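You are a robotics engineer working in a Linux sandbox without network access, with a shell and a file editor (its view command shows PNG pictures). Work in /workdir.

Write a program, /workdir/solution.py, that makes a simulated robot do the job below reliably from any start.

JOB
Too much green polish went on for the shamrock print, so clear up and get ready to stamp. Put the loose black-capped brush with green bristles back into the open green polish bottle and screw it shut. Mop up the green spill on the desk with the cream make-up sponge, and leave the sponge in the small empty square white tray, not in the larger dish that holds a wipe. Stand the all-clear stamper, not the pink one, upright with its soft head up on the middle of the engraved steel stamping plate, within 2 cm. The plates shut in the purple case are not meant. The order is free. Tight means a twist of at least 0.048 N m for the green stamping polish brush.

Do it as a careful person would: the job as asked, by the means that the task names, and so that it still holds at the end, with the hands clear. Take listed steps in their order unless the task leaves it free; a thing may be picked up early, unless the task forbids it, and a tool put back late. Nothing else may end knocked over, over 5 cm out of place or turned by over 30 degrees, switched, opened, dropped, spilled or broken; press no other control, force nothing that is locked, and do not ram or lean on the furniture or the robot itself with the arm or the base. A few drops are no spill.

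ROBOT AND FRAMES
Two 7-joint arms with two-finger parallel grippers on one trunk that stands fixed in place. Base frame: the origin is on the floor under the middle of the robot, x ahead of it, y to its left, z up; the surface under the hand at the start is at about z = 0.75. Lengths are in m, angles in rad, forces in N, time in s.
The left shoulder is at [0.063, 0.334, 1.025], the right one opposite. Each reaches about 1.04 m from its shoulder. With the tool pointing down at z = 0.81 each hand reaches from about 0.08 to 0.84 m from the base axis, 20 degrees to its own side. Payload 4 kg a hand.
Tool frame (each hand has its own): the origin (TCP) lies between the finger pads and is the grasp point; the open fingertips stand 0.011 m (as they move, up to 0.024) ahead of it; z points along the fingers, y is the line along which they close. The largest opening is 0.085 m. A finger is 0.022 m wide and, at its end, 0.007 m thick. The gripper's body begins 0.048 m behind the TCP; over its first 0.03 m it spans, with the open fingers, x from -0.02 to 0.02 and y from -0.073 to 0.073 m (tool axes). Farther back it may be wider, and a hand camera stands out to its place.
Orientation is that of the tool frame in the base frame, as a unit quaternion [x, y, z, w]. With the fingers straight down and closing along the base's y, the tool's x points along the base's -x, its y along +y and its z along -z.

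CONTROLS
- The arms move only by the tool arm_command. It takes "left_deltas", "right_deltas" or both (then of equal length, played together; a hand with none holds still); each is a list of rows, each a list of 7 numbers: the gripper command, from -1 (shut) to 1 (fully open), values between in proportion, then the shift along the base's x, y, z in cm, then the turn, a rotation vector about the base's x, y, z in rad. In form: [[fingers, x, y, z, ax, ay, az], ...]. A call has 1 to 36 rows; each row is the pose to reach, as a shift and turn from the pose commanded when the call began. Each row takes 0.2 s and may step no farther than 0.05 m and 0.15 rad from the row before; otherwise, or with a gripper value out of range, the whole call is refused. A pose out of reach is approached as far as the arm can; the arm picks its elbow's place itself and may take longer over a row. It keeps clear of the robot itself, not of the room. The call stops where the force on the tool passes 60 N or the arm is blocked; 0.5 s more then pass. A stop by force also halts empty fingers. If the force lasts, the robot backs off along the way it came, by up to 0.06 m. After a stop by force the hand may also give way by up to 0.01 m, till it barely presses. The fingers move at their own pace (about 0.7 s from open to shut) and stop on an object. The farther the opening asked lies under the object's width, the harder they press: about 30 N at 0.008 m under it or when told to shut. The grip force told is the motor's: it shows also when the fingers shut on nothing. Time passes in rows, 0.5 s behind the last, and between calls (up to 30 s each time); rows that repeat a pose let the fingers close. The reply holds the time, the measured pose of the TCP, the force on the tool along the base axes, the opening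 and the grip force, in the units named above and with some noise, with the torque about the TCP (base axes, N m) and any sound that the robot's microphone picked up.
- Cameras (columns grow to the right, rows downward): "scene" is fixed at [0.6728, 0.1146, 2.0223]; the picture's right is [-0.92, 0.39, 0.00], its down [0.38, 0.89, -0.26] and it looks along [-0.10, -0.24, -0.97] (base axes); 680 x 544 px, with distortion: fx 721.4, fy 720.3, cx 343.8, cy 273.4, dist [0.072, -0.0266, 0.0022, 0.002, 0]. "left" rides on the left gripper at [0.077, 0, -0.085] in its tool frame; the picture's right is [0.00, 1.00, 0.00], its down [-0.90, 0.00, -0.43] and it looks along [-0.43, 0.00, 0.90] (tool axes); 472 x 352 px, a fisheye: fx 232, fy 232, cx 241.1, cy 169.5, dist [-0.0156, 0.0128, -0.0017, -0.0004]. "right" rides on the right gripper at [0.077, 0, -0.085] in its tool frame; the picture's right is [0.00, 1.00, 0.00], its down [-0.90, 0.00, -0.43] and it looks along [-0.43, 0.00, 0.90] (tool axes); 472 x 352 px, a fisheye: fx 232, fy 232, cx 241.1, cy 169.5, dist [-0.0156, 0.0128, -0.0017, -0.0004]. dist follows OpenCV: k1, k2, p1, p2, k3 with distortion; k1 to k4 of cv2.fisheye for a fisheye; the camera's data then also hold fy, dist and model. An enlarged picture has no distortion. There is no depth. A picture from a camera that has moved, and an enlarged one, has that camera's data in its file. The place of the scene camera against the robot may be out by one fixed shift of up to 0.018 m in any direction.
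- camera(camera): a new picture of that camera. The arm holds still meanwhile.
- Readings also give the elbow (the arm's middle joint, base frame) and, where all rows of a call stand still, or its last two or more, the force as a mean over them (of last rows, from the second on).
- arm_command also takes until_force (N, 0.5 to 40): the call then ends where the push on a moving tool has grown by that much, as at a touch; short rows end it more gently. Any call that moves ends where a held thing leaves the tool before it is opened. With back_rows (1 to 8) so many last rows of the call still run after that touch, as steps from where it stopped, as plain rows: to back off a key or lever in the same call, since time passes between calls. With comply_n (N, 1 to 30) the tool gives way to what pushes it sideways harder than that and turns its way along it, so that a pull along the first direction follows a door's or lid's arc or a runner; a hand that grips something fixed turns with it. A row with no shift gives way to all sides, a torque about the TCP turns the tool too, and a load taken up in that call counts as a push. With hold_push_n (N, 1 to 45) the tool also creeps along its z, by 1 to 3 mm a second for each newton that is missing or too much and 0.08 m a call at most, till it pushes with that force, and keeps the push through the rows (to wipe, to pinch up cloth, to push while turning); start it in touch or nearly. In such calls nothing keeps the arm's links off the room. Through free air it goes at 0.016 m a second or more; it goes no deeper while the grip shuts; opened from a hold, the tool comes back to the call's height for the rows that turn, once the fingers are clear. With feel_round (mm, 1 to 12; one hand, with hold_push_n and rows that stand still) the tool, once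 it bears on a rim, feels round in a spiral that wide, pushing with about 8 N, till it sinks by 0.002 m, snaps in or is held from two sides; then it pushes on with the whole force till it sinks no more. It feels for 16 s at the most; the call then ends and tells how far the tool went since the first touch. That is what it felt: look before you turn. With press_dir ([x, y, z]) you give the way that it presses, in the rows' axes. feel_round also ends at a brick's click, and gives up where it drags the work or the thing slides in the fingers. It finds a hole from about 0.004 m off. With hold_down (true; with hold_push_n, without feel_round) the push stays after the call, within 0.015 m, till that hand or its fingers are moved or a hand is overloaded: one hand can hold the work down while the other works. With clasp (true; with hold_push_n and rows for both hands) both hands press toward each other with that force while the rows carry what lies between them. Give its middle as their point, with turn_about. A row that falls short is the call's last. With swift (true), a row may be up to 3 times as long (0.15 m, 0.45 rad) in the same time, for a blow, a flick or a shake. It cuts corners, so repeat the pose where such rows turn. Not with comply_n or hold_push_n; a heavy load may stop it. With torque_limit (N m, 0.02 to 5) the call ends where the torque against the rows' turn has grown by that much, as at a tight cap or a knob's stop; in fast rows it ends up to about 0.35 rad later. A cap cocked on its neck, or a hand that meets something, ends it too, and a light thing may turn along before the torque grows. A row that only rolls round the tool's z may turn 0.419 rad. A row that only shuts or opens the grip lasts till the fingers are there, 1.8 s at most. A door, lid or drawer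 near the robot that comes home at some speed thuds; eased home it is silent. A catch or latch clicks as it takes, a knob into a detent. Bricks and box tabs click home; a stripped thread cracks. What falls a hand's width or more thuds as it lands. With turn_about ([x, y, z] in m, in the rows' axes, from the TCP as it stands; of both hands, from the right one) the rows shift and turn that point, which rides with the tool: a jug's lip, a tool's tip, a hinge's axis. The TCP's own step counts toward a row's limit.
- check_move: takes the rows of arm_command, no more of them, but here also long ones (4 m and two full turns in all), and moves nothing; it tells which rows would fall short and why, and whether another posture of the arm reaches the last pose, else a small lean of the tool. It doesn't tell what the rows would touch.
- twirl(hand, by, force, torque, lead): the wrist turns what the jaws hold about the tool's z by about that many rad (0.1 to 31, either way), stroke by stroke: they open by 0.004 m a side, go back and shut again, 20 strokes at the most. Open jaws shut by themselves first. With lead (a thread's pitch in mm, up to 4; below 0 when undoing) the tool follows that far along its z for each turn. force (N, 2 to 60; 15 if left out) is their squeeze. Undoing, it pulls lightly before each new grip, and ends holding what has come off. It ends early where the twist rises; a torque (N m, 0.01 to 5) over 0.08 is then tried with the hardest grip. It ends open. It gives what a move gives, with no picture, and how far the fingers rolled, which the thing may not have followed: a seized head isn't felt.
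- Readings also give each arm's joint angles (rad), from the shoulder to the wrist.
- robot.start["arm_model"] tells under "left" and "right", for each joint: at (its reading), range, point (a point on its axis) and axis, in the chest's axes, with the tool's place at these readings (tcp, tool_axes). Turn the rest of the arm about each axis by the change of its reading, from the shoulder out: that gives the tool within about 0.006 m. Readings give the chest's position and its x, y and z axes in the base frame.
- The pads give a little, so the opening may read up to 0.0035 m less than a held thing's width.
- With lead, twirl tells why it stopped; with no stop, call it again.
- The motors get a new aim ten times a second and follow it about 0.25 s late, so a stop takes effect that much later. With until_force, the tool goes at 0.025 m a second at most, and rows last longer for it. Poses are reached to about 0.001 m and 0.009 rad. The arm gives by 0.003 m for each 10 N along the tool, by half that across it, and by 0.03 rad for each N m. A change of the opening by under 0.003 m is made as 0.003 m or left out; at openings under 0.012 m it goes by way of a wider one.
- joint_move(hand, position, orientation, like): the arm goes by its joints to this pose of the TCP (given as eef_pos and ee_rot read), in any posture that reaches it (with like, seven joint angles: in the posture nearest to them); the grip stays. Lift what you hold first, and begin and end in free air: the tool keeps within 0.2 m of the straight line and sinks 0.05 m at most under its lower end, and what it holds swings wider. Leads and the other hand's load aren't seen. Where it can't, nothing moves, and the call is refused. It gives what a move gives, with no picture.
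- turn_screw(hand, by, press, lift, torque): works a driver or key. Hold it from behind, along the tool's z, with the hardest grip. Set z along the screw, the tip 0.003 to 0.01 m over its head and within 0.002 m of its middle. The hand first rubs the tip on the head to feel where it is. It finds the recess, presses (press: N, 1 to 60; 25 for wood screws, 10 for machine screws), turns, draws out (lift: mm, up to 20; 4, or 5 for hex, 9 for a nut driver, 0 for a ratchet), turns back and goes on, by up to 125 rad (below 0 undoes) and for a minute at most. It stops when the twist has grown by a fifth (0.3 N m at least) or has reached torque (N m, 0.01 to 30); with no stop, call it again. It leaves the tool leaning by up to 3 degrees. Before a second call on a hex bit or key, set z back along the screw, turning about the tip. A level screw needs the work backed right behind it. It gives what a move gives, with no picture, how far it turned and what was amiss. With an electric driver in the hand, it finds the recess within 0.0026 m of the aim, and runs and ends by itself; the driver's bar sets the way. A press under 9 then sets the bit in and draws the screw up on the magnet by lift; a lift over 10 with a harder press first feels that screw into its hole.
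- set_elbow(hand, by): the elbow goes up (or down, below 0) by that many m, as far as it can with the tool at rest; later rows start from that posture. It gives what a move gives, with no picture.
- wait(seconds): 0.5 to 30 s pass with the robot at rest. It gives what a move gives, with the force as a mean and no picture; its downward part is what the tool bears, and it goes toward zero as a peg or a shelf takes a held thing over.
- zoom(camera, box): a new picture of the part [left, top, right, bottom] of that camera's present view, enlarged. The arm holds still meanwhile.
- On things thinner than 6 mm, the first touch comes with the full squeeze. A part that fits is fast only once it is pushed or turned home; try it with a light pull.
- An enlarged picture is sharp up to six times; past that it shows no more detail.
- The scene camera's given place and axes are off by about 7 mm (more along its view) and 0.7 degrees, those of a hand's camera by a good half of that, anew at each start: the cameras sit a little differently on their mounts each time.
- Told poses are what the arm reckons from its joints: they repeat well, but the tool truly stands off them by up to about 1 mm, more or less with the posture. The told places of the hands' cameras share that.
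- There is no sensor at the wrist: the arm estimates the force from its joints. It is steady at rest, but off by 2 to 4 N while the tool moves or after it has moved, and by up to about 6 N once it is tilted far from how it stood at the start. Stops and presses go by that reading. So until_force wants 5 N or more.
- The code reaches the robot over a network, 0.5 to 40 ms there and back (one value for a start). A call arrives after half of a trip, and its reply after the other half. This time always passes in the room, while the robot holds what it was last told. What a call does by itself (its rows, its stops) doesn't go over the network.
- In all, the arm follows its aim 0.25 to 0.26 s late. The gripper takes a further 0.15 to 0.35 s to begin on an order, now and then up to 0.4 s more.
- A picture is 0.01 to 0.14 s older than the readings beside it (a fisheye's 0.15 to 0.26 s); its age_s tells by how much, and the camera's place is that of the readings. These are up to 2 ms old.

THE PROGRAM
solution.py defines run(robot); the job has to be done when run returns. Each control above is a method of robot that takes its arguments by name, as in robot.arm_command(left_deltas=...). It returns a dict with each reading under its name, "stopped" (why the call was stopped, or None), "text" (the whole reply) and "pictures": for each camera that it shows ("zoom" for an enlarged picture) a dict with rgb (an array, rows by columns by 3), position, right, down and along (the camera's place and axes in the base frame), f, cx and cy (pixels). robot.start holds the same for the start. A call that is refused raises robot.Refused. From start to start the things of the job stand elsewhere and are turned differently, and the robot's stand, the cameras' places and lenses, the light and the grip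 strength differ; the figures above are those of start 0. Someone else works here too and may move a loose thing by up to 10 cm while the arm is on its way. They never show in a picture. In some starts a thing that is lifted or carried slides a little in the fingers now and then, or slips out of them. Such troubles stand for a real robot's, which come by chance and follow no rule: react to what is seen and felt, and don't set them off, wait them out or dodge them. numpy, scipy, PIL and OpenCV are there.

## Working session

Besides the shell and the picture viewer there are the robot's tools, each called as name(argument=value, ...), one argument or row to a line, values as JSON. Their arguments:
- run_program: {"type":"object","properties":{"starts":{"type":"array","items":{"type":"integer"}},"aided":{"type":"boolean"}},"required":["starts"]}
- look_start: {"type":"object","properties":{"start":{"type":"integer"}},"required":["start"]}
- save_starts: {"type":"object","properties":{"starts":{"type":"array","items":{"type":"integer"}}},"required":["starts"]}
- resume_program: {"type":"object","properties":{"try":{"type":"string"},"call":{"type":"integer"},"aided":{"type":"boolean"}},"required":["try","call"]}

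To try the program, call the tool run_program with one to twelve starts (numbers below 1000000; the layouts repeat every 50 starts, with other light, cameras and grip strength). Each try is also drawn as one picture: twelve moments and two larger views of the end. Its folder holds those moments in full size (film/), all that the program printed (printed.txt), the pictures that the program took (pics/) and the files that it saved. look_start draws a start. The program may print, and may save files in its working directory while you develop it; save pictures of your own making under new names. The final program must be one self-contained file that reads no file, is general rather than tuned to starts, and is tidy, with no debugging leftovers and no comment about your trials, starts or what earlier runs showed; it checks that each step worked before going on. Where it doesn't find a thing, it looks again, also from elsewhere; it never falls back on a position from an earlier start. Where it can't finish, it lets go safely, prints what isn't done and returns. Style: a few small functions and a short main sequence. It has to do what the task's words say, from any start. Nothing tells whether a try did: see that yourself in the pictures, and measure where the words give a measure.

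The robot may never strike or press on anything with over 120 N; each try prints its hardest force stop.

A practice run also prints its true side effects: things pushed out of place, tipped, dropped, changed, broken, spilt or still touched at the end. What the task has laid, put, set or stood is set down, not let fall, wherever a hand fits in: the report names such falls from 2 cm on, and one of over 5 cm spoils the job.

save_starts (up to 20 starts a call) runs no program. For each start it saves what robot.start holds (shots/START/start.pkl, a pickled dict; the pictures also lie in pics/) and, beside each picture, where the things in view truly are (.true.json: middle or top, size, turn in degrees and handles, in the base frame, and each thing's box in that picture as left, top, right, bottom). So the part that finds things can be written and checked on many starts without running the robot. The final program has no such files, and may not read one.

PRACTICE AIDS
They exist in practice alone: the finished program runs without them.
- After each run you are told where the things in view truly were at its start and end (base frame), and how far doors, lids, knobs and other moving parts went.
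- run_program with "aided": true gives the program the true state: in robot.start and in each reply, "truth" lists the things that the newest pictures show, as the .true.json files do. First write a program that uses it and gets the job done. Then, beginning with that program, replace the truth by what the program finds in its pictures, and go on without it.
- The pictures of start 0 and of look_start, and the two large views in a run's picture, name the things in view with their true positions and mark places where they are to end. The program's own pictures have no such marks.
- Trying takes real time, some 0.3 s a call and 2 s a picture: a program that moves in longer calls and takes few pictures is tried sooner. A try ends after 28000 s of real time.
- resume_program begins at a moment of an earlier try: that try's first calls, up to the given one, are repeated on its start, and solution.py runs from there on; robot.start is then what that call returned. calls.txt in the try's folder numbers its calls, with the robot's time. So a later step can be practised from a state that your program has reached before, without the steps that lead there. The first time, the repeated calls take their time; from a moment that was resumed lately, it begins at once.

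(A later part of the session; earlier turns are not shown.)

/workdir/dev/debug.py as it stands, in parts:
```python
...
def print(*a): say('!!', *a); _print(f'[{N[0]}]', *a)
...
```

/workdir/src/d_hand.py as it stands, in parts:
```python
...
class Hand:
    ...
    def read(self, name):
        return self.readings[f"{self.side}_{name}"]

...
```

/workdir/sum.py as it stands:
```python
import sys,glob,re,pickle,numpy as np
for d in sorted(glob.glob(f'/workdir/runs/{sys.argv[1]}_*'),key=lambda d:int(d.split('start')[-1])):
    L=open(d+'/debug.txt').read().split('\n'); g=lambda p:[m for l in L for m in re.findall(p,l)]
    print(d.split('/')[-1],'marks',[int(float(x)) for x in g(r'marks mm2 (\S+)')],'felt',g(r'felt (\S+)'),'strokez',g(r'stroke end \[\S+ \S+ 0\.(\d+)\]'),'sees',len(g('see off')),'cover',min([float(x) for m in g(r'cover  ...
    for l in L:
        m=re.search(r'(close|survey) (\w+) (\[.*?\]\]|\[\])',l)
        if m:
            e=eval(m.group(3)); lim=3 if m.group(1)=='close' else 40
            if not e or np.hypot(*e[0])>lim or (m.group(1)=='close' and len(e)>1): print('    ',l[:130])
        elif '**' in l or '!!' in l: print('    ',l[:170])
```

```bash
cd /workdir && for r in 009_start3 011_start3 013_start3 015_start3 023_start2; do echo == $r; grep -i -E "moment|torque|twist" runs/$r/printed.txt | cut -c1-260 | head -8; done; for d in runs/039_start117 runs/039_start526; do grep -E "close bottle|felt|stroke" $d/debug.txt | cut -c1-100 | tail -14; done
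```

```text
== 009_start3
left_moment: [0.38, 0.23, -0.33]
right_moment: [-0.17, -0.62, -0.23]
== 011_start3
lim 0.02 push None turned 0.22 mz 0.06 fz -2.4 stopped in row 5 (right hand): the torque grew by the amount asked; the commanded pose is 
lim 0.04 push None turned 0.18 mz 0.11 fz -1.2 stopped in row 4 (right hand): the torque grew by the amount asked; the commanded pose is 
lim 0.08 push None turned 0.63 mz -0.13 fz -0.8 stopped in row 10 (right hand): the torque grew by the amount asked; the commanded pose is
lim 0.04 push 12 turned 0.0 mz -0.06 fz 0.5 stopped in row 2 (right hand): the torque grew by the amount asked; the commanded pose is 
lim 0.06 push 12 turned 0.05 mz 0.12 fz -1.0 stopped in row 2 (right hand): the torque grew by the amount asked; the commanded pose is 
lim 0.09 push 12 turned 0.08 mz 0.04 fz -0.5 stopped in row 3 (right hand): the torque grew by the amount asked; the commanded pose is 
lim 0.13 push 12 turned 0.15 mz -0.19 fz -1.6 stopped in row 4 (right hand): the torque grew by the amount asked; the commanded pose is 
lim 0.2 push 12 turned 0.12 mz 0.02 fz -0.6 stopped in row 3 (right hand): the torque grew by the amount asked; the commanded pose is 
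== 013_start3
{'by': 1.0, 'force': 15, 'torque': 0.05, 'lead': 2.7} ['clock: 487.5', 'fingers rolled: 0.995', 'strokes: 1']
{'by': 1.0, 'force': 15, 'torque': 0.08, 'lead': 2.7} ['clock: 493.8', 'heard: thud', 'fingers rolled: 0.995', 'strokes: 1']
{'by': 2.0, 'force': 15, 'torque': 0.02, 'lead': 2.7} ['clock: 498.5', 'fingers rolled: 0.0', 'strokes: 0', 'stopped: the jaws are shut, and hold nothing']
{'by': 2.0, 'force': 15, 'torque': 0.03, 'lead': 2.7} ['clock: 500.5', 'fingers rolled: 0.0', 'strokes: 0', 'stopped: the jaws are shut, and hold nothing']
{'by': 2.0, 'force': 15, 'torque': 0.04, 'lead': 2.7} ['clock: 502.5', 'fingers rolled: 0.0', 'strokes: 0', 'stopped: the jaws are shut, and hold nothing']
{'by': 2.0, 'force': 15, 'torque': 0.05, 'lead': 2.7} ['clock: 504.5', 'fingers rolled: 0.0', 'strokes: 0', 'stopped: the jaws are shut, and hold nothing']
{'by': 2.0, 'force': 15, 'torque': 0.06, 'lead': 2.7} ['clock: 506.6', 'fingers rolled: 0.0', 'strokes: 0', 'stopped: the jaws are shut, and hold nothing']
{'by': 2.0, 'force': 15, 'torque': 0.08, 'lead': 2.7} ['clock: 508.6', 'fingers rolled: 0.0', 'strokes: 0', 'stopped: the jaws are shut, and hold nothing']
== 015_start3
{'by': 1.0, 'force': 15, 'torque': 0.05, 'lead': 2.7} ['fingers rolled: 0.017', 'strokes: 2', 'stopped: the twist at the wrist rose to the torque asked for']
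{'by': 1.0, 'force': 15, 'torque': 0.08, 'lead': 2.7} ['fingers rolled: 0.035', 'strokes: 2', 'stopped: the twist at the wrist rose to the torque asked for']
{'by': 2.0, 'force': 15, 'torque': 0.02, 'lead': 2.7} ['fingers rolled: 1.047', 'strokes: 3', 'stopped: the twist at the wrist rose to the torque asked for']
{'by': 2.0, 'force': 15, 'torque': 0.03, 'lead': 2.7} ['fingers rolled: 0.035', 'strokes: 2', 'stopped: the twist at the wrist rose to the torque asked for']
{'by': 2.0, 'force': 15, 'torque': 0.04, 'lead': 2.7} ['fingers rolled: 0.052', 'strokes: 2', 'stopped: the twist at the wrist rose to the torque asked for']
{'by': 2.0, 'force': 15, 'torque': 0.05, 'lead': 2.7} ['fingers rolled: 0.035', 'strokes: 2', 'stopped: the twist at the wrist rose to the torque asked for']
{'by': 2.0, 'force': 15, 'torque': 0.06, 'lead': 2.7} ['fingers rolled: 0.035', 'strokes: 2', 'stopped: the twist at the wrist rose to the torque asked for']
{'by': 2.0, 'force': 15, 'torque': 0.08, 'lead': 2.7} ['fingers rolled: 0.052', 'strokes: 2', 'stopped: the twist at the wrist rose to the torque asked for']
== 023_start2
left_moment: [0.46, -0.07, 0.01]
[209] stroke end [0.6445, -0.2198, 0.8104] [-2.7, -0.9, 6.9] 44.1
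[220] close bottle [[-1.6, 0.1]] (57.6, [0.76, 0.808], 99.0) 1.7s
[224] close bottle [[-1.9, -0.1]] (56.9, [0.76, 0.808], 99.0) 1.5s
[229] felt 55.5
[235] stroke end [0.6599, -0.2086, 0.8107] [-3.1, -0.6, 22.2] 44.2
[243] close bottle [[-1.8, 0.6]] (55.4, [0.758, 0.806], 205.0) 1.7s
[248] felt 53.8
[254] stroke end [0.6607, -0.2092, 0.8103] [-2.8, -0.8, 23.2] 43.9
[262] close bottle [[-1.3, 0.5]] (53.7, [0.756, 0.804], 309.0) 1.4s
[268] felt 52.0
[274] stroke end [0.6623, -0.2091, 0.8125] [1.0, -1.7, 23.0] 43.3
[282] close bottle [[-1.3, 0.1]] (53.7, [0.756, 0.804], 293.0) 2.0s
[287] felt 51.6
[327] close bottle [[-1.5, 0.3]] (53.4, [0.756, 0.804], 294.0) 2.3s
[202] stroke end [0.6023, -0.1327, 0.8104] [0.0, -3.4, 8.3] 27.8
[213] close bottle [[-0.9, 0.9]] (54.8, [0.76, 0.808], 209.0) 1.1s
[217] close bottle [[-1.3, 1.4]] (54.7, [0.76, 0.808], 209.0) 2.1s
[222] felt 55.9
[228] stroke end [0.6179, -0.12, 0.811] [-0.4, -5.0, 21.5] 27.8
[236] close bottle [[-0.5, 0.9]] (53.5, [0.758, 0.806], 315.0) 1.9s
[241] felt 54.1
[247] stroke end [0.6184, -0.1186, 0.809] [1.0, -1.2, 23.3] 27.9
[255] close bottle [[-1.8, 0.4]] (49.5, [0.756, 0.804], 65.0) 1.8s
[261] felt 52.1
[267] stroke end [0.6192, -0.1186, 0.8092] [-0.8, -0.5, 22.1] 27.7
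[275] close bottle [[-0.9, 1.6]] (50.9, [0.756, 0.804], 30.0) 1.3s
[281] felt 51.8
[322] close bottle [[-0.7, 1.3]] (50.8, [0.756, 0.804], 30.0) 1.8s
```

```bash
cd /workdir && for r in 013_start3 014_start3 015_start3; do echo == $r; awk '/^def run/,0' runs/$r/solution.py | cut -c1-170 | head -34;  done; cut -c1-200 runs/015_start3/printed.txt | head -40
```

```text
== 013_start3
def run(robot):
    L,R=Hand(robot,'left'),Hand(robot,'right')
    Hand.last=robot.wait(seconds=0.5); R.gap=0.03
    def look():
        L.shot(); t=[t for t in Hand.last['truth'] if 'green' in t['name'] or t['name']=='stamping polish bottle' and t['centre'][0]<0.8]
        print('   rel',(t[1]['yaw']-t[0]['yaw'])%360,t[0]['yaw'],t[0]['centre'],t[1]['foot_top_z']); return t[0]['centre']
    c=look()
    R.move([c[0],c[1],0.813],tool(rad(60)),quiet=True); R.grip(0)
    L.move([0.5,0.1,1.0],tool(rad(-45)),quiet=True)
    L.move([0.57,-0.09,0.88],tool(rad(-45),rad(88)))
    R.move(R.pos+UP*0.12,quiet=True); R.move([0.64,-0.16,0.93])
    c=np.array(look()); c[2]=0.88
    L.move(c-0.014*level(rad(-45)),tool(rad(-45),rad(90)),gap=0.05,step=0.02); L.grip(0); look()
    def tw(**kw):
        r=R.call('twirl',hand='right',**kw); print(kw,[l for l in r['text'].split('\n') if not l.startswith(('left','right','chest'))]); look()
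    tw(by=1.0,force=15,torque=0.05,lead=2.7)
    tw(by=1.0,force=15,torque=0.08,lead=2.7)
    tw(by=-1.5,force=15,lead=-2.7)
    for t in [0.02,0.03,0.04,0.05,0.06,0.08,0.12]:
        tw(by=2.0,force=15,torque=t,lead=2.7)
== 014_start3
def run(robot):
    L,R=Hand(robot,'left'),Hand(robot,'right')
    Hand.last=robot.wait(seconds=0.5); R.gap=0.0
    def look():
        L.shot(); t=[t for t in Hand.last['truth'] if 'green' in t['name'] or t['name']=='stamping polish bottle' and t['centre'][0]<0.8]
        print('   rel',(t[1]['yaw']-t[0]['yaw'])%360,t[0]['yaw'],t[0]['centre'],t[1]['foot_top_z'],'tcp',R.pos,split(R.rot),R.read('wrist_force')); return t[0]['centre']
    c=look()
    R.grip(0.03); look()
    R.move([c[0],c[1],0.813],tool(rad(60))); look()
    R.move([c[0],c[1],0.813],tool(rad(60))); look()
== 015_start3
def run(robot):
    L,R=Hand(robot,'left'),Hand(robot,'right')
    Hand.last=robot.wait(seconds=0.5); R.gap=0.03
    def look():
        L.shot(); t=[t for t in Hand.last['truth'] if 'green' in t['name'] or t['name']=='stamping polish bottle' and t['centre'][0]<0.8]
        print('   rel',(t[1]['yaw']-t[0]['yaw'])%360,t[0]['yaw'],t[0]['centre'],t[1]['foot_top_z']); return t[0]['centre']
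    c=look()
    R.move([c[0],c[1],0.813],tool(rad(60)),quiet=True); R.grip(0)
    L.move([0.5,0.1,1.0],tool(rad(-45)),quiet=True)
    L.move([0.57,-0.09,0.88],tool(rad(-45),rad(88)),quiet=True)
    R.move(R.pos+UP*0.12,quiet=True); R.move([0.64,-0.16,0.93],quiet=True)
    c=np.array(look()); c[2]=0.878
    L.move(c-0.014*level(rad(-45)),tool(rad(-45),rad(90)),gap=0.05,step=0.02,quiet=True); L.grip(0); look()
    assert L.read('opening')>0.02
    def tw(**kw):
        r=R.call('twirl',hand='right',**kw); print(kw,[l for l in r['text'].split('\n') if not l.startswith(('left','right','chest','clock'))]); look()
    tw(by=1.0,force=15,torque=0.05,lead=2.7)
    tw(by=1.0,force=15,torque=0.08,lead=2.7)
    tw(by=-1.5,force=15,lead=-2.7)
    for t in [0.02,0.03,0.04,0.05,0.06,0.08,0.12]:
        tw(by=2.0,force=15,torque=t,lead=2.7)
   rel 62.0 -144.0 [0.683, -0.242, 0.768] [0.756, 0.804]
right grip 0 0.016 24.8 469.5
   rel 62.0 -143.0 [0.64, -0.16, 0.886] [0.874, 0.922]
left grip 0 0.027 24.7 484.1
   rel 62.0 -143.0 [0.64, -0.16, 0.886] [0.874, 0.922]
{'by': 1.0, 'force': 15, 'torque': 0.05, 'lead': 2.7} ['fingers rolled: 0.017', 'strokes: 2', 'stopped: the twist at the wrist rose to the torque asked for']
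   rel 66.0 -143.0 [0.64, -0.16, 0.886] [0.874, 0.922]
{'by': 1.0, 'force': 15, 'torque': 0.08, 'lead': 2.7} ['fingers rolled: 0.035', 'strokes: 2', 'stopped: the twist at the wrist rose to the torque asked for']
   rel 63.0 -143.0 [0.64, -0.16, 0.886] [0.874, 0.922]
{'by': -1.5, 'force': 15, 'lead': -2.7} ['fingers rolled: -1.501', 'strokes: 2']
   rel 149.0 -143.0 [0.64, -0.16, 0.886] [0.874, 0.922]
{'by': 2.0, 'force': 15, 'torque': 0.02, 'lead': 2.7} ['fingers rolled: 1.047', 'strokes: 3', 'stopped: the twist at the wrist rose to the torque asked for']
   rel 85.0 -143.0 [0.64, -0.16, 0.886] [0.874, 0.922]
{'by': 2.0, 'force': 15, 'torque': 0.03, 'lead': 2.7} ['fingers rolled: 0.035', 'strokes: 2', 'stopped: the twist at the wrist rose to the torque asked for']
   rel 81.0 -142.0 [0.64, -0.16, 0.886] [0.874, 0.922]
{'by': 2.0, 'force': 15, 'torque': 0.04, 'lead': 2.7} ['fingers rolled: 0.052', 'strokes: 2', 'stopped: the twist at the wrist rose to the torque asked for']
   rel 79.0 -142.0 [0.64, -0.16, 0.886] [0.874, 0.922]
{'by': 2.0, 'force': 15, 'torque': 0.05, 'lead': 2.7} ['fingers rolled: 0.035', 'strokes: 2', 'stopped: the twist at the wrist rose to the torque asked for']
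   rel 69.0 -142.0 [0.64, -0.16, 0.886] [0.874, 0.922]
{'by': 2.0, 'force': 15, 'torque': 0.06, 'lead': 2.7} ['fingers rolled: 0.035', 'strokes: 2', 'stopped: the twist at the wrist rose to the torque asked for']
   rel 65.0 -142.0 [0.64, -0.16, 0.886] [0.874, 0.922]
{'by': 2.0, 'force': 15, 'torque': 0.08, 'lead': 2.7} ['fingers rolled: 0.052', 'strokes: 2', 'stopped: the twist at the wrist rose to the torque asked for']
   rel 63.0 -142.0 [0.64, -0.16, 0.886] [0.874, 0.922]
{'by': 2.0, 'force': 15, 'torque': 0.12, 'lead': 2.7} ['fingers rolled: 0.035', 'strokes: 2', 'stopped: the twist at the wrist rose to the torque asked for']
   rel 63.0 -142.0 [0.64, -0.16, 0.886] [0.874, 0.922]
```

run_program(
  starts=[577,629,680,731,782,833,884,935],
  aided=true,
)

```text
start 577: the program ran to its end; ended at 654 s after 335 calls; force stops 0; side effects: none; picture: runs/040_start577/film.png
truly, at the start (base frame, m): stamping polish bottle middle [0.642, -0.145, 0.768], turned -39.0 degrees; make-up sponge middle [0.46, 0.14, 0.761]; bead tray middle [0.324, 0.001, 0.755], turned -42.0 degrees; nail stamper middle [0.615, -0.252, 0.777], turned -86.0 degrees; spring stamping plate middle [0.718, -0.117, 0.753], turned -128.0 degrees; wipe dish middle [0.69, 0.185, 0.754], turned -86.0 degrees; lint-free wipe middle [0.695, 0.182, 0.755], its own corners [[0.659, 0.211, 0.755], [0.669, 0.152, 0.755], [0.73, 0.154, 0.755], [0.72, 0.213, 0.755]], 100% lying open; small hand towel middle [0.663, 0.338, 0.753], its own corners [[0.563, 0.441, 0.753], [0.557, 0.244, 0.753], [0.756, 0.238, 0.753], [0.762, 0.435, 0.753]], 100% lying open; remover pump lid middle [0.807, 0.19, 0.849], turned to 0.1 degrees (shut 0.0, open 150.0); remover pump bottle middle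 [0.811, 0.19, 0.8], turned -90.0 degrees; scraper card middle [0.755, 0.048, 0.752], turned -12.0 degrees; green stamping polish brush middle [0.711, -0.125, 0.762], turned 116.0 degrees; flowered table mat middle [0.705, -0.1, 0.751], turned -90.0 degrees; emery board middle [0.638, -0.51, 0.752], turned 0.0 degrees; small glass cup middle [0.77, -0.375, 0.765], turned -90.0 degrees; thirty second key middle [0.635, -0.585, 0.829], slid to -0.0 (shut 0.0, open 0.002)
truly, at the end (base frame, m): stamping polish bottle middle [0.646, -0.144, 0.768], turned 91.0 degrees; make-up sponge middle [0.323, 0.001, 0.765]; bead tray middle [0.324, 0.001, 0.755], turned -41.0 degrees; nail stamper middle [0.723, -0.116, 0.779], turned -84.0 degrees; spring stamping plate middle [0.723, -0.117, 0.753], turned -125.0 degrees; thirty second key middle [0.635, -0.585, 0.829], slid to -0.0 (shut 0.0, open 0.002); purple stand practice nail middle [0.42, -0.72, 0.766], turned -90.0 degrees; emery board middle [0.638, -0.51, 0.752], turned 0.0 degrees; gold stand practice nail middle [0.5, -0.72, 0.766], turned -90.0 degrees; sixty second key middle [0.635, -0.675, 0.829], slid to -0.0 (shut 0.0, open 0.002)
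truly, parts that move: remover pump lid turns from 0 (shut) to 150 (open) degrees: 0.1 at the start, 0.1 to 0.1 on the way, 0.1 at the end; thirty second key slides from 0 (shut) to 2 (open) mm: -0 at the start, -0 to -0 on the way, -0 at the end; plate case lid turns from 0 (shut) to 110 (open) degrees: -0 at the start, -0 to -0 on the way, -0 at the end; sixty second key slides from 0 (shut) to 2 (open) mm: -0 at the start, -0 to -0 on the way, -0 at the end; polish mixer switch slides from 0 (shut) to 9 (open) mm: 0 at the start, 0 to 0 on the way, 0 at the end; polish mixer cup slides from 0 (shut) to 3 (open) mm: -0 at the start, -0 to -0 on the way, -0 at the end

start 629: the program ran to its end; ended at 631 s after 330 calls; force stops 0; side effects: none; picture: runs/040_start629/film.png
truly, at the start (base frame, m): stamping polish bottle middle [0.736, -0.218, 0.768], turned -49.0 degrees; make-up sponge middle [0.46, 0.19, 0.761]; bead tray middle [0.483, -0.353, 0.755], turned -20.0 degrees; nail stamper middle [0.813, -0.13, 0.777], turned -149.0 degrees; spring stamping plate middle [0.718, -0.067, 0.753], turned -128.0 degrees; wipe dish middle [0.69, 0.235, 0.754], turned -86.0 degrees; lint-free wipe middle [0.695, 0.232, 0.755], its own corners [[0.659, 0.261, 0.755], [0.669, 0.202, 0.755], [0.73, 0.204, 0.755], [0.72, 0.263, 0.755]], 100% lying open; remover pump lid middle [0.807, 0.24, 0.849], turned to 0.1 degrees (shut 0.0, open 150.0); scraper card middle [0.755, 0.098, 0.752], turned -12.0 degrees; small hand towel middle [0.663, 0.388, 0.753], its own corners [[0.563, 0.491, 0.753], [0.557, 0.294, 0.753], [0.756, 0.288, 0.753], [0.762, 0.485, 0.753]], 100% lying open; remover pump bottle middle [0.811, 0.24, 0.8], turned -90.0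 degrees; flowered table mat middle [0.705, -0.05, 0.751], turned -90.0 degrees; green stamping polish brush middle [0.711, -0.075, 0.762], turned 115.0 degrees; lint roller middle [0.872, 0.28, 0.776], turned -90.0 degrees
truly, at the end (base frame, m): stamping polish bottle middle [0.744, -0.218, 0.768], turned 87.0 degrees; make-up sponge middle [0.481, -0.353, 0.765]; bead tray middle [0.483, -0.353, 0.755], turned -20.0 degrees; nail stamper middle [0.719, -0.066, 0.779], turned -150.0 degrees; spring stamping plate middle [0.718, -0.067, 0.753], turned -128.0 degrees; purple stand practice nail middle [0.42, -0.67, 0.766], turned -90.0 degrees; thirty second key middle [0.635, -0.535, 0.829], slid to -0.0 (shut 0.0, open 0.002); gold stand practice nail middle [0.5, -0.67, 0.766], turned -90.0 degrees; sixty second key middle [0.635, -0.625, 0.829], slid to -0.0 (shut 0.0, open 0.002); blue stand practice nail middle [0.42, -0.73, 0.766], turned -90.0 degrees; emery board middle [0.638, -0.46, 0.752], turned 0.0 degrees; nail curing lamp middle [0.66, -0.58, 0.789], turned -90.0 degrees; silver stand practice nail middle [0.5, -0.73, 0.766], turned -90.0 degrees; small hand towel middle [0.663, 0.388, 0.753], its own corners [[0.563, 0.491, 0.753], [0.557, 0.294, 0.753], [0.756, 0.288, 0.753], [0.762, 0.485, 0.753]], 100% lying open
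truly, parts that move: remover pump lid turns from 0 (shut) to 150 (open) degrees: 0.1 at the start, 0.1 to 0.1 on the way, 0.1 at the end; thirty second key slides from 0 (shut) to 2 (open) mm: -0 at the start, -0 to -0 on the way, -0 at the end; sixty second key slides from 0 (shut) to 2 (open) mm: -0 at the start, -0 to -0 on the way, -0 at the end; polish mixer switch slides from 0 (shut) to 9 (open) mm: 0 at the start, 0 to 0 on the way, 0 at the end; polish mixer cup slides from 0 (shut) to 3 (open) mm: -0 at the start, -0 to -0 on the way, -0 at the end; plate case lid turns from 0 (shut) to 110 (open) degrees: -0 at the start, -0 to -0 on the way, -0 at the end

start 680: the program ran to its end; ended at 652 s after 341 calls; force stops 0; side effects: none; picture: runs/040_start680/film.png
truly, at the start (base frame, m): stamping polish bottle middle [0.629, 0.02, 0.768], turned -179.0 degrees; make-up sponge middle [0.51, 0.14, 0.761]; bead tray middle [0.576, -0.121, 0.755], turned 171.0 degrees; nail stamper middle [0.685, -0.252, 0.777], turned 79.0 degrees; spring stamping plate middle [0.768, -0.117, 0.753], turned -128.0 degrees; thirty second key middle [0.685, -0.585, 0.829], slid to -0.0 (shut 0.0, open 0.002); emery board middle [0.688, -0.51, 0.752], turned 0.0 degrees; small glass cup middle [0.82, -0.375, 0.765], turned -90.0 degrees; green stamping polish brush middle [0.761, -0.125, 0.762], turned 116.0 degrees; nail curing lamp middle [0.71, -0.63, 0.789], turned -90.0 degrees; flowered table mat middle [0.755, -0.1, 0.751], turned -90.0 degrees; sixty second key middle [0.685, -0.675, 0.829], slid to -0.0 (shut 0.0, open 0.002); wipe dish middle [0.74, 0.185, 0.754], turned -86.0 degrees; lint-free wipe middle [0.745, 0.182, 0.755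], its own corners [[0.709, 0.211, 0.755], [0.719, 0.152, 0.755], [0.78, 0.154, 0.755], [0.77, 0.213, 0.755]], 100% lying open; clean-up brush middle [0.865, -0.409, 0.754], turned -86.0 degrees; polish mixer switch middle [0.914, -0.426, 0.794], slid to 0.0 (shut 0.0, open 0.009)
truly, at the end (base frame, m): stamping polish bottle middle [0.638, 0.022, 0.768], turned -43.0 degrees; make-up sponge middle [0.577, -0.12, 0.765]; bead tray middle [0.576, -0.121, 0.755], turned 171.0 degrees; nail stamper middle [0.768, -0.116, 0.779], turned 79.0 degrees; spring stamping plate middle [0.768, -0.117, 0.753], turned -128.0 degrees; purple stand practice nail middle [0.47, -0.72, 0.766], turned -90.0 degrees; thirty second key middle [0.685, -0.585, 0.829], slid to -0.0 (shut 0.0, open 0.002)
truly, parts that move: thirty second key slides from 0 (shut) to 2 (open) mm: -0 at the start, -0 to -0 on the way, -0 at the end; sixty second key slides from 0 (shut) to 2 (open) mm: -0 at the start, -0 to -0 on the way, -0 at the end; polish mixer switch slides from 0 (shut) to 9 (open) mm: 0 at the start, 0 to 0 on the way, 0 at the end; remover pump lid turns from 0 (shut) to 150 (open) degrees: 0.1 at the start, 0.1 to 0.1 on the way, 0.1 at the end; polish mixer cup slides from 0 (shut) to 3 (open) mm: -0 at the start, -0 to -0 on the way, -0 at the end; plate case lid turns from 0 (shut) to 110 (open) degrees: -0 at the start, -0 to -0 on the way, -0 at the end

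start 731: the program ran to its end; ended at 669 s after 341 calls; force stops 0; side effects: none; picture: runs/040_start731/film.png
truly, at the start (base frame, m): stamping polish bottle middle [0.671, -0.06, 0.768], turned 129.0 degrees; make-up sponge middle [0.46, 0.09, 0.761]; bead tray middle [0.496, -0.355, 0.755], turned -142.0 degrees; nail stamper middle [0.611, -0.23, 0.777], turned 30.0 degrees; spring stamping plate middle [0.718, -0.167, 0.753], turned -128.0 degrees; wipe dish middle [0.69, 0.135, 0.754], turned -86.0 degrees; lint-free wipe middle [0.695, 0.132, 0.755], its own corners [[0.659, 0.161, 0.755], [0.669, 0.102, 0.755], [0.73, 0.104, 0.755], [0.72, 0.163, 0.755]], 100% lying open; thirty second key middle [0.635, -0.635, 0.829], slid to -0.0 (shut 0.0, open 0.002); emery board middle [0.638, -0.56, 0.752], turned 0.0 degrees; remover pump lid middle [0.807, 0.14, 0.849], turned to 0.1 degrees (shut 0.0, open 150.0); scraper card middle [0.755, -0.002, 0.752], turned -12.0 degrees; small hand towel middle [0.663, 0.288, 0.753], its own corners [[0.563, 0.391, 0.753], [0.557, 0.194, 0.753], [0.756, 0.188, 0.753], [0.762, 0.385, 0.753]], 100% lying open; remover pump bottle middle [0.811, 0.14, 0.8], turned -90.0 degrees; nail curing lamp middle [0.66, -0.68, 0.789], turned -90.0 degrees; small glass cup middle [0.77, -0.425, 0.765], turned -90.0 degrees; sixty second key middle [0.635, -0.725, 0.829], slid to -0.0 (shut 0.0, open 0.002)
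truly, at the end (base frame, m): stamping polish bottle middle [0.683, -0.057, 0.768], turned -99.0 degrees; make-up sponge middle [0.496, -0.354, 0.765]; bead tray middle [0.496, -0.355, 0.755], turned -142.0 degrees; nail stamper middle [0.719, -0.167, 0.779], turned 30.0 degrees; spring stamping plate middle [0.718, -0.167, 0.753], turned -128.0 degrees; thirty second key middle [0.635, -0.635, 0.829], slid to -0.0 (shut 0.0, open 0.002); emery board middle [0.638, -0.56, 0.752], turned 0.0 degrees; purple stand practice nail middle [0.42, -0.77, 0.766], turned -90.0 degrees; plate case lid middle [0.7, 0.47, 0.782], turned to -0.0 degrees (shut 0.0, open 110.0)
truly, parts that move: thirty second key slides from 0 (shut) to 2 (open) mm: -0 at the start, -0 to -0 on the way, -0 at the end; remover pump lid turns from 0 (shut) to 150 (open) degrees: 0.1 at the start, 0.1 to 0.1 on the way, 0.1 at the end; sixty second key slides from 0 (shut) to 2 (open) mm: -0 at the start, -0 to -0 on the way, -0 at the end; polish mixer switch slides from 0 (shut) to 9 (open) mm: 0 at the start, 0 to 0 on the way, 0 at the end; plate case lid turns from 0 (shut) to 110 (open) degrees: -0 at the start, -0 to -0 on the way, -0 at the end; polish mixer cup slides from 0 (shut) to 3 (open) mm: -0 at the start, -0 to -0 on the way, -0 at the end

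start 782: the program ran to its end; ended at 620 s after 319 calls; force stops 0; side effects: none; picture: runs/040_start782/film.png
truly, at the start (base frame, m): stamping polish bottle middle [0.576, -0.141, 0.768], turned 77.0 degrees; make-up sponge middle [0.46, 0.19, 0.761]; bead tray middle [0.403, -0.159, 0.755], turned 85.0 degrees; nail stamper middle [0.736, -0.221, 0.777], turned 152.0 degrees; spring stamping plate middle [0.718, -0.067, 0.753], turned -128.0 degrees; wipe dish middle [0.69, 0.235, 0.754], turned -86.0 degrees; lint-free wipe middle [0.695, 0.232, 0.755], its own corners [[0.659, 0.261, 0.755], [0.669, 0.202, 0.755], [0.73, 0.204, 0.755], [0.72, 0.263, 0.755]], 100% lying open; remover pump lid middle [0.807, 0.24, 0.849], turned to 0.1 degrees (shut 0.0, open 150.0); small hand towel middle [0.663, 0.388, 0.753], its own corners [[0.563, 0.491, 0.753], [0.557, 0.294, 0.753], [0.756, 0.288, 0.753], [0.762, 0.485, 0.753]], 100% lying open; scraper card middle [0.755, 0.098, 0.752], turned -12.0 degrees; remover pump bottle middle [0.811, 0.24, 0.8], turned -90.0 degrees; flowered table mat middle [0.705, -0.05, 0.751], turned -90.0 degrees; thirty second key middle [0.635, -0.535, 0.829], slid to -0.0 (shut 0.0, open 0.002); green stamping polish brush middle [0.711, -0.075, 0.762], turned 116.0 degrees; emery board middle [0.638, -0.46, 0.752], turned 0.0 degrees; lint roller middle [0.872, 0.28, 0.776], turned -90.0 degrees
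truly, at the end (base frame, m): stamping polish bottle middle [0.585, -0.14, 0.768], turned -147.0 degrees; make-up sponge middle [0.402, -0.158, 0.765]; bead tray middle [0.403, -0.159, 0.755], turned 85.0 degrees; nail stamper middle [0.719, -0.067, 0.779], turned 152.0 degrees; spring stamping plate middle [0.719, -0.066, 0.753], turned -128.0 degrees; purple stand practice nail middle [0.42, -0.67, 0.766], turned -90.0 degrees; thirty second key middle [0.635, -0.535, 0.829], slid to -0.0 (shut 0.0, open 0.002); gold stand practice nail middle [0.5, -0.67, 0.766], turned -90.0 degrees; sixty second key middle [0.635, -0.625, 0.829], slid to -0.0 (shut 0.0, open 0.002); blue stand practice nail middle [0.42, -0.73, 0.766], turned -90.0 degrees; emery board middle [0.638, -0.46, 0.752], turned 0.0 degrees; nail curing lamp middle [0.66, -0.58, 0.789], turned -90.0 degrees; silver stand practice nail middle [0.5, -0.73, 0.766], turned -90.0 degrees; small hand towel middle [0.663, 0.388, 0.753], its own corners [[0.563, 0.491, 0.753], [0.557, 0.294, 0.753], [0.756, 0.288, 0.753], [0.762, 0.485, 0.753]], 100% lying open
truly, parts that move: remover pump lid turns from 0 (shut) to 150 (open) degrees: 0.1 at the start, 0.1 to 0.1 on the way, 0.1 at the end; thirty second key slides from 0 (shut) to 2 (open) mm: -0 at the start, -0 to -0 on the way, -0 at the end; sixty second key slides from 0 (shut) to 2 (open) mm: -0 at the start, -0 to -0 on the way, -0 at the end; polish mixer switch slides from 0 (shut) to 9 (open) mm: 0 at the start, 0 to 0 on the way, 0 at the end; polish mixer cup slides from 0 (shut) to 3 (open) mm: -0 at the start, -0 to -0 on the way, -0 at the end; plate case lid turns from 0 (shut) to 110 (open) degrees: -0 at the start, -0 to -0 on the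 way, -0 at the end

start 833: the program ran to its end; ended at 666 s after 337 calls; force stops 0; side effects: none; picture: runs/040_start833/film.png
truly, at the start (base frame, m): stamping polish bottle middle [0.655, -0.108, 0.768], turned 31.0 degrees; make-up sponge middle [0.46, 0.14, 0.761]; bead tray middle [0.488, -0.332, 0.755], turned 175.0 degrees; nail stamper middle [0.655, -0.014, 0.777], turned 45.0 degrees; spring stamping plate middle [0.718, -0.117, 0.753], turned -128.0 degrees; thirty second key middle [0.635, -0.585, 0.829], slid to -0.0 (shut 0.0, open 0.002); emery board middle [0.638, -0.51, 0.752], turned 0.0 degrees; small glass cup middle [0.77, -0.375, 0.765], turned -90.0 degrees; wipe dish middle [0.69, 0.185, 0.754], turned -86.0 degrees; lint-free wipe middle [0.695, 0.182, 0.755], its own corners [[0.659, 0.211, 0.755], [0.669, 0.152, 0.755], [0.73, 0.154, 0.755], [0.72, 0.213, 0.755]], 100% lying open; green stamping polish brush middle [0.711, -0.125, 0.762], turned 116.0 degrees; flowered table mat middle [0.705, -0.1, 0.751], turned -90.0 degrees; nail curing lamp middle [0.66, -0.63, 0.789], turned -90.0 degrees; remover pump lid middle [0.807, 0.19, 0.849], turned to 0.1 degrees (shut 0.0, open 150.0); sixty second key middle [0.635, -0.675, 0.829], slid to -0.0 (shut 0.0, open 0.002); scraper card middle [0.755, 0.048, 0.752], turned -12.0 degrees
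truly, at the end (base frame, m): stamping polish bottle middle [0.657, -0.112, 0.768], turned 176.0 degrees; make-up sponge middle [0.49, -0.332, 0.765]; bead tray middle [0.488, -0.332, 0.755], turned 175.0 degrees; nail stamper middle [0.718, -0.118, 0.779], turned 45.0 degrees; spring stamping plate middle [0.718, -0.116, 0.753], turned -128.0 degrees; thirty second key middle [0.635, -0.585, 0.829], slid to -0.0 (shut 0.0, open 0.002); purple stand practice nail middle [0.42, -0.72, 0.766], turned -90.0 degrees; emery board middle [0.638, -0.51, 0.752], turned 0.0 degrees; gold stand practice nail middle [0.5, -0.72, 0.766], turned -90.0 degrees; sixty second key middle [0.635, -0.675, 0.829], slid to -0.0 (shut 0.0, open 0.002); small hand towel middle [0.662, 0.338, 0.753], its own corners [[0.563, 0.442, 0.753], [0.557, 0.244, 0.753], [0.756, 0.238, 0.753], [0.762, 0.435, 0.753]], 100% lying open
truly, parts that move: thirty second key slides from 0 (shut) to 2 (open) mm: -0 at the start, -0 to -0 on the way, -0 at the end; remover pump lid turns from 0 (shut) to 150 (open) degrees: 0.1 at the start, 0.1 to 0.1 on the way, 0.1 at the end; sixty second key slides from 0 (shut) to 2 (open) mm: -0 at the start, -0 to -0 on the way, -0 at the end; polish mixer switch slides from 0 (shut) to 9 (open) mm: 0 at the start, 0 to 0 on the way, 0 at the end; polish mixer cup slides from 0 (shut) to 3 (open) mm: -0 at the start, -0 to -0 on the way, -0 at the end

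start 884: the program ran to its end; ended at 655 s after 335 calls; force stops 0; side effects: none; picture: runs/040_start884/film.png
truly, at the start (base frame, m): stamping polish bottle middle [0.731, -0.183, 0.768], turned 68.0 degrees; make-up sponge middle [0.46, 0.14, 0.761]; bead tray middle [0.437, -0.257, 0.755], turned -153.0 degrees; nail stamper middle [0.798, -0.265, 0.777], turned -161.0 degrees; spring stamping plate middle [0.718, -0.117, 0.753], turned -128.0 degrees; emery board middle [0.638, -0.51, 0.752], turned 0.0 degrees; thirty second key middle [0.635, -0.585, 0.829], slid to -0.0 (shut 0.0, open 0.002); small glass cup middle [0.77, -0.375, 0.765], turned -90.0 degrees; green stamping polish brush middle [0.711, -0.125, 0.762], turned 115.0 degrees; nail curing lamp middle [0.66, -0.63, 0.789], turned -90.0 degrees; clean-up brush middle [0.816, -0.409, 0.754], turned -86.0 degrees; flowered table mat middle [0.705, -0.1, 0.751], turned -90.0 degrees; sixty second key middle [0.635, -0.675, 0.829], slid to -0.0 (shut 0.0, open 0.002); wipe dish middle [0.69, 0.185, 0.754], turned -86.0 degrees; lint-free wipe middle [0.695, 0.182, 0.755], its own corners [[0.659, 0.211, 0.755], [0.669, 0.152, 0.755], [0.73, 0.154, 0.755], [0.72, 0.213, 0.755]], 100% lying open; remover pump lid middle [0.807, 0.19, 0.849], turned to 0.1 degrees (shut 0.0, open 150.0)
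truly, at the end (base frame, m): stamping polish bottle middle [0.739, -0.185, 0.768], turned -157.0 degrees; make-up sponge middle [0.44, -0.257, 0.765]; bead tray middle [0.437, -0.257, 0.755], turned -153.0 degrees; nail stamper middle [0.719, -0.119, 0.779], turned -160.0 degrees; spring stamping plate middle [0.719, -0.117, 0.753], turned -127.0 degrees; thirty second key middle [0.635, -0.585, 0.829], slid to -0.0 (shut 0.0, open 0.002); purple stand practice nail middle [0.42, -0.72, 0.766], turned -90.0 degrees; emery board middle [0.638, -0.51, 0.752], turned 0.0 degrees; gold stand practice nail middle [0.5, -0.72, 0.766], turned -90.0 degrees; sixty second key middle [0.635, -0.675, 0.829], slid to -0.0 (shut 0.0, open 0.002)
truly, parts that move: thirty second key slides from 0 (shut) to 2 (open) mm: -0 at the start, -0 to -0 on the way, -0 at the end; sixty second key slides from 0 (shut) to 2 (open) mm: -0 at the start, -0 to -0 on the way, -0 at the end; remover pump lid turns from 0 (shut) to 150 (open) degrees: 0.1 at the start, 0.1 to 0.1 on the way, 0.1 at the end; polish mixer cup slides from 0 (shut) to 3 (open) mm: -0 at the start, -0 to -0 on the way, -0 at the end; polish mixer switch slides from 0 (shut) to 9 (open) mm: 0 at the start, 0 to 0 on the way, 0 at the end; plate case lid turns from 0 (shut) to 110 (open) degrees: -0 at the start, -0 to -0 on the way, -0 at the end

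start 935: the program ran to its end; ended at 656 s after 339 calls; force stops 0; side effects: none; picture: runs/040_start935/film.png
truly, at the start (base frame, m): stamping polish bottle middle [0.632, -0.03, 0.768], turned 65.0 degrees; make-up sponge middle [0.46, 0.19, 0.761]; bead tray middle [0.522, -0.134, 0.755], turned -22.0 degrees; nail stamper middle [0.81, -0.142, 0.777], turned 135.0 degrees; spring stamping plate middle [0.718, -0.067, 0.753], turned -128.0 degrees; wipe dish middle [0.69, 0.235, 0.754], turned -86.0 degrees; lint-free wipe middle [0.695, 0.232, 0.755], its own corners [[0.659, 0.261, 0.755], [0.669, 0.202, 0.755], [0.73, 0.204, 0.755], [0.72, 0.263, 0.755]], 100% lying open; remover pump lid middle [0.807, 0.24, 0.849], turned to 0.1 degrees (shut 0.0, open 150.0); small hand towel middle [0.662, 0.388, 0.753], its own corners [[0.563, 0.492, 0.753], [0.557, 0.294, 0.753], [0.756, 0.288, 0.753], [0.762, 0.485, 0.753]], 100% lying open; scraper card middle [0.755, 0.098, 0.752], turned -12.0 degrees; remover pump bottle middle [0.811, 0.24, 0.8], turned -90.0 degrees; flowered table mat middle [0.705, -0.05, 0.751], turned -90.0 degrees; green stamping polish brush middle [0.711, -0.075, 0.762], turned 116.0 degrees; lint roller middle [0.872, 0.28, 0.776], turned -90.0 degrees
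truly, at the end (base frame, m): stamping polish bottle middle [0.639, -0.028, 0.768], turned -163.0 degrees; make-up sponge middle [0.521, -0.133, 0.765]; bead tray middle [0.522, -0.134, 0.755], turned -22.0 degrees; nail stamper middle [0.719, -0.066, 0.779], turned 133.0 degrees; spring stamping plate middle [0.718, -0.066, 0.753], turned -128.0 degrees; purple stand practice nail middle [0.42, -0.67, 0.766], turned -90.0 degrees; thirty second key middle [0.635, -0.535, 0.829], slid to -0.0 (shut 0.0, open 0.002); gold stand practice nail middle [0.5, -0.67, 0.766], turned -90.0 degrees; sixty second key middle [0.635, -0.625, 0.829], slid to -0.0 (shut 0.0, open 0.002); blue stand practice nail middle [0.42, -0.73, 0.766], turned -90.0 degrees; emery board middle [0.638, -0.46, 0.752], turned 0.0 degrees; nail curing lamp middle [0.66, -0.58, 0.789], turned -90.0 degrees; small hand towel middle [0.662, 0.388, 0.753], its own corners [[0.563, 0.492, 0.753], [0.557, 0.294, 0.753], [0.756, 0.288, 0.753], [0.762, 0.485, 0.753]], 100% lying open; silver stand practice nail middle [0.5, -0.73, 0.766], turned -90.0 degrees
truly, parts that move: remover pump lid turns from 0 (shut) to 150 (open) degrees: 0.1 at the start, 0.1 to 0.1 on the way, 0.1 at the end; thirty second key slides from 0 (shut) to 2 (open) mm: -0 at the start, -0 to -0 on the way, -0 at the end; sixty second key slides from 0 (shut) to 2 (open) mm: -0 at the start, -0 to -0 on the way, -0 at the end; polish mixer switch slides from 0 (shut) to 9 (open) mm: 0 at the start, 0 to 0 on the way, 0 at the end; polish mixer cup slides from 0 (shut) to 3 (open) mm: -0 at the start, -0 to -0 on the way, -0 at the end; plate case lid turns from 0 (shut) to 110 (open) degrees: -0 at the start, -0 to -0 on the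 way, -0 at the end
```

```bash
cd /workdir; python sum.py 040 | cut -c1-200 | awk '/^0/{n=0} n++<7'; grep -h "lower short" runs/039*/debug.txt runs/040*/debug.txt | awk '$5>2.5{print $1,$5,$6,$7,$8}' | tr '\n' ';'; echo; grep -E "close plate|take|lower" runs/040_start577/debug.txt | cut -c1-150
```

```text
040_start577 marks [1608, 74, 5, 0, 0] felt ['55.6', '54.0', '52.0', '52.1'] strokez ['8108', '8098', '8089'] sees 2 cover 0.75 takes sp0 br0 br55 bo0 bo0 bo0 st0 grip ['20.6']
040_start629 marks [1699, 178, 0, 0] felt ['55.0', '53.7', '51.7', '51.4'] strokez ['8105', '8102', '8096'] sees 2 cover 0.74 takes sp0 br0 br55 bo0 bo0 bo0 st15 grip ['31.7']
040_start680 marks [1686, 156, 26, 14, 0, 0] felt ['56.3', '54.8', '53.0', '52.7'] strokez ['8108', '8105', '811'] sees 2 cover 0.76 takes sp0 br5 br55 bo0 bo0 bo0 st5 grip ['27.3']
040_start731 marks [1707, 403, 52, 0, 0] felt ['54.7', '52.9', '51.7', '51.2'] strokez ['8086', '8101', '8089', '8095'] sees 2 cover 0.74 takes sp0 br0 br55 bo0 bo0 bo0 st0 grip ['33.3']
040_start782 marks [1658, 87, 0, 0] felt ['55.7', '54.0', '52.3', '52.1'] strokez ['8103', '8105', '8122'] sees 2 cover 0.79 takes sp0 br0 br55 bo0 bo0 bo0 st0 grip ['32.8']
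040_start833 marks [1696, 259, 26, 0, 0] felt ['55.6', '53.8', '51.7', '51.8'] strokez ['8107', '8109', '8105', '8088'] sees 2 cover 0.74 takes sp0 br0 br55 bo0 bo0 bo0 st0 grip ['25.1']
040_start884 marks [1695, 319, 7, 0, 0] felt ['55.4', '53.6', '51.6', '51.6'] strokez ['8103', '8104', '8092'] sees 2 cover 0.73 takes sp0 br0 br55 bo0 bo0 bo0 st5 grip ['34.0']
040_start935 marks [1665, 232, 13, 0, 0] felt ['55.6', '53.7', '52.0', '51.8'] strokez ['8113', '8104', '8122'] sees 3 cover 0.76 takes sp0 br0 br55 bo0 bo0 bo0 st15 grip ['41.7']
[208] 7.7 [ 1.7 -0.2];[223] 3.2 [0.2 0.1] [2.1,;[212] 2.7 [0.7 0.4] [-2.2,;[213] 6.1 [2. 1.] [1.4,;[229] 6.1 [1.2 0.4] [0.1,;[256] 6.7 [1. 0.] [-1.6,;[208] 2.9 [ 0.7 -0.1];[201] 7.2 [1.7 0.4] [-1.4,;[298] 3.9 [0.7 0.4] [2.8,;[203] 2.7 [ 0.5 -0.;[213] 2.9 [0.8 0.8] [-1.4,;[210] 7.3 [1.9 0.6] [1.3,;[208] 6.6 [1. 1.] [-3.5,;[206] 2.6 [0.9 0.5] [-3.5,;[210] 2.7 [0.7 0.1] [-0.5,;[306] 6.1 [1.2 0.5] [1.5,;
[59] close plate [[-1.1, -0.8]]  8.5s
[63] close plate [[-0.6, 0.2]]  8.6s
[113] take sponge [0.4598 0.1411 0.782 ] heading 109 lean 0 0.0192 3.0 [-2.  -1.1 -2.4  1.1 -0.7  1.2  1.5]
[181] take brush [ 0.7184 -0.1173  0.7795] heading -135 lean 0 0.0153 20.6 [-2.6 -1.4 -1.9  0.6 -1.2  1.5 -2.3]
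[184] lower short by -0.3 [0.1 0.5] [-0.6, 0.3, 1.1] [-2.4 -1.3 -2.1  0.9 -1.   1.4 -0.5]
[196] take brush [ 0.6455 -0.0516  0.7765] heading -30 lean 55 0.0153 21.2 [-1.7 -1.6 -1.7  1.4 -1.   0.7 -0.8]
[207] lower short by 2.3 [0.5 0.5] [-0.8, 2.0, 5.2] [-2.4 -1.  -2.1  1.9 -1.8  1.1 -1.2]
[231] take bottle [ 0.6423 -0.1444  0.813 ] heading 148 lean 0 0.0164 20.9 [-2.6 -1.  -2.5  1.1 -0.5  1.2  2.6]
[250] take bottle [ 0.6455 -0.1437  0.813 ] heading 148 lean 0 0.016 20.5 [-2.6 -1.  -2.5  1.1 -0.6  1.2  2.7]
[270] take bottle [ 0.6471 -0.1436  0.813 ] heading 148 lean 0 0.0164 20.8 [-2.6 -1.  -2.4  1.1 -0.7  1.2  2.7]
[289] close plate [[-0.1, -0.3]]  8.5s
[298] take stamper [ 0.6154 -0.2517  0.784 ] heading 18 lean 0 0.0316 20.5 [-2.5 -1.1 -2.1  1.4 -1.   1.2  0.9]
[302] lower short by 1.9 [0.8 0.9] [0.1, 1.7, 1.4] [-2.6 -1.3 -2.1  0.6 -1.   1.5  0.3]
[309] close plate [[-0.6, -0.3]]  8.2s
[329] close plate [[-0.6, 0.2]]  5.5s
```

```bash
cd /workdir && python - <<'E'
import glob,re
for d in sorted(glob.glob('runs/03[589]_*')+glob.glob('runs/040_*')):
    L=open(d+'/debug.txt').read().split('\n'); C=[l.split() for l in open(d+'/calls.txt')]
    T={int(c[0]):float(c[1]) for c in C if c and c[0].isdigit()}
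    out=[]
    for i,l in enumerate(L):
        if 'see off' in l: last=l
        m=re.match(r'\[(\d+)\] stroke end \[(.*?)\] \[(.*?)\]',l)
        if m and float(m.group(3).split(',')[2])<15:
            n=int(m.group(1)); out.append((round(T[n]-T[n-1],1),m.group(2).split(',')[2]))
    flip=[l for l in L if 'take' in l and re.search(r'\[\s*-?\d\.?\d*\s+-\d',l.split('lean')[1])]
    m=re.search(r'off (\[.*?\]) axis (\[.*?\]).*cover \[.*?\] (\[.*?\]) (\[.*?\])',last)
    print(d[5:],out,'FLIP' if flip else '',m.group(1),m.group(3),m.group(4))
E
```

```text
035_start10 []  [ 0.1 -0.3  9.4] [0.643, -0.002, 0.768] [0.643, -0.003, 0.819]
035_start11 [(16.8, ' 0.8083'), (16.7, ' 0.8079')]  [0.5 0.6 9.2] [0.628, 0.004, 0.768] [0.628, 0.004, 0.817]
035_start12 []  [-0.5  0.7  9.6] [0.543, -0.201, 0.768] [0.542, -0.201, 0.818]
035_start13 [(16.8, ' 0.8082'), (16.7, ' 0.8074')]  [-0.2 -0.5 10. ] [0.674, 0.036, 0.768] [0.674, 0.036, 0.818]
035_start14 [(17.1, ' 0.8086'), (16.8, ' 0.8085'), (16.7, ' 0.8087')]  [ 0.   0.3 10.4] [0.634, -0.122, 0.768] [0.633, -0.122, 0.818]
035_start28 [(17.1, ' 0.8064')]  [0.1 0.  9.3] [0.865, -0.109, 0.768] [0.865, -0.109, 0.819]
035_start37 [(16.9, ' 0.8079')]  [ 0.4 -0.5 10.2] [0.608, -0.132, 0.768] [0.608, -0.133, 0.819]
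035_start9 [(17.1, ' 0.8072')]  [ 0.3  0.3 10.4] [0.576, -0.049, 0.768] [0.576, -0.049, 0.818]
038_start66 []  [0.2 0.2 9.8] [0.622, -0.06, 0.768] [0.622, -0.06, 0.818]
039_start117 [(17.1, ' 0.8104')]  [-0.7 -0.6  9.2] [0.658, -0.216, 0.768] [0.657, -0.216, 0.817]
039_start168 []  [-0.1  0.3  9.6] [0.664, -0.04, 0.768] [0.665, -0.039, 0.819]
039_start219 [] FLIP [-0.3 -0.7 10.3] [0.606, -0.189, 0.768] [0.606, -0.188, 0.819]
039_start270 []  [-1.1 -0.4  8.4] [0.643, -0.145, 0.768] [0.642, -0.145, 0.817]
039_start321 [(17.3, ' 0.8084')]  [-0.5  0.   9.5] [0.723, -0.157, 0.768] [0.723, -0.156, 0.819]
039_start372 [(17.2, ' 0.8083')]  [-0.8 -0.1 10. ] [0.788, -0.199, 0.768] [0.788, -0.199, 0.82]
039_start424 [(17.1, ' 0.809')]  [-0.1  0.   9.7] [0.775, -0.153, 0.768] [0.775, -0.152, 0.819]
039_start475 []  [ 0.2 -0.2 10. ] [0.749, -0.298, 0.768] [0.749, -0.297, 0.818]
039_start526 [(17.2, ' 0.8104')]  [-1.   0.1  9.7] [0.62, -0.116, 0.768] [0.619, -0.115, 0.818]
040_start577 [] FLIP [-0.2 -0.2 10.3] [0.642, -0.145, 0.768] [0.642, -0.145, 0.82]
040_start629 []  [-0.   0.6  9.6] [0.736, -0.218, 0.768] [0.736, -0.217, 0.819]
040_start680 []  [ 0.8  0.6 10.2] [0.629, 0.02, 0.768] [0.629, 0.022, 0.819]
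040_start731 [(17.1, ' 0.8086')]  [ 0.3 -0.   9.8] [0.671, -0.06, 0.768] [0.672, -0.059, 0.818]
040_start782 []  [-0.1  0.9  9.7] [0.576, -0.141, 0.768] [0.576, -0.14, 0.819]
040_start833 [(17.1, ' 0.8107')]  [ 0.3 -0.7  9.8] [0.655, -0.108, 0.768] [0.655, -0.108, 0.819]
040_start884 []  [-0.2 -0.7  9.3] [0.731, -0.183, 0.768] [0.731, -0.183, 0.818]
040_start935 []  [ 0.8  0.  10.6] [0.632, -0.03, 0.768] [0.633, -0.03, 0.819]
```

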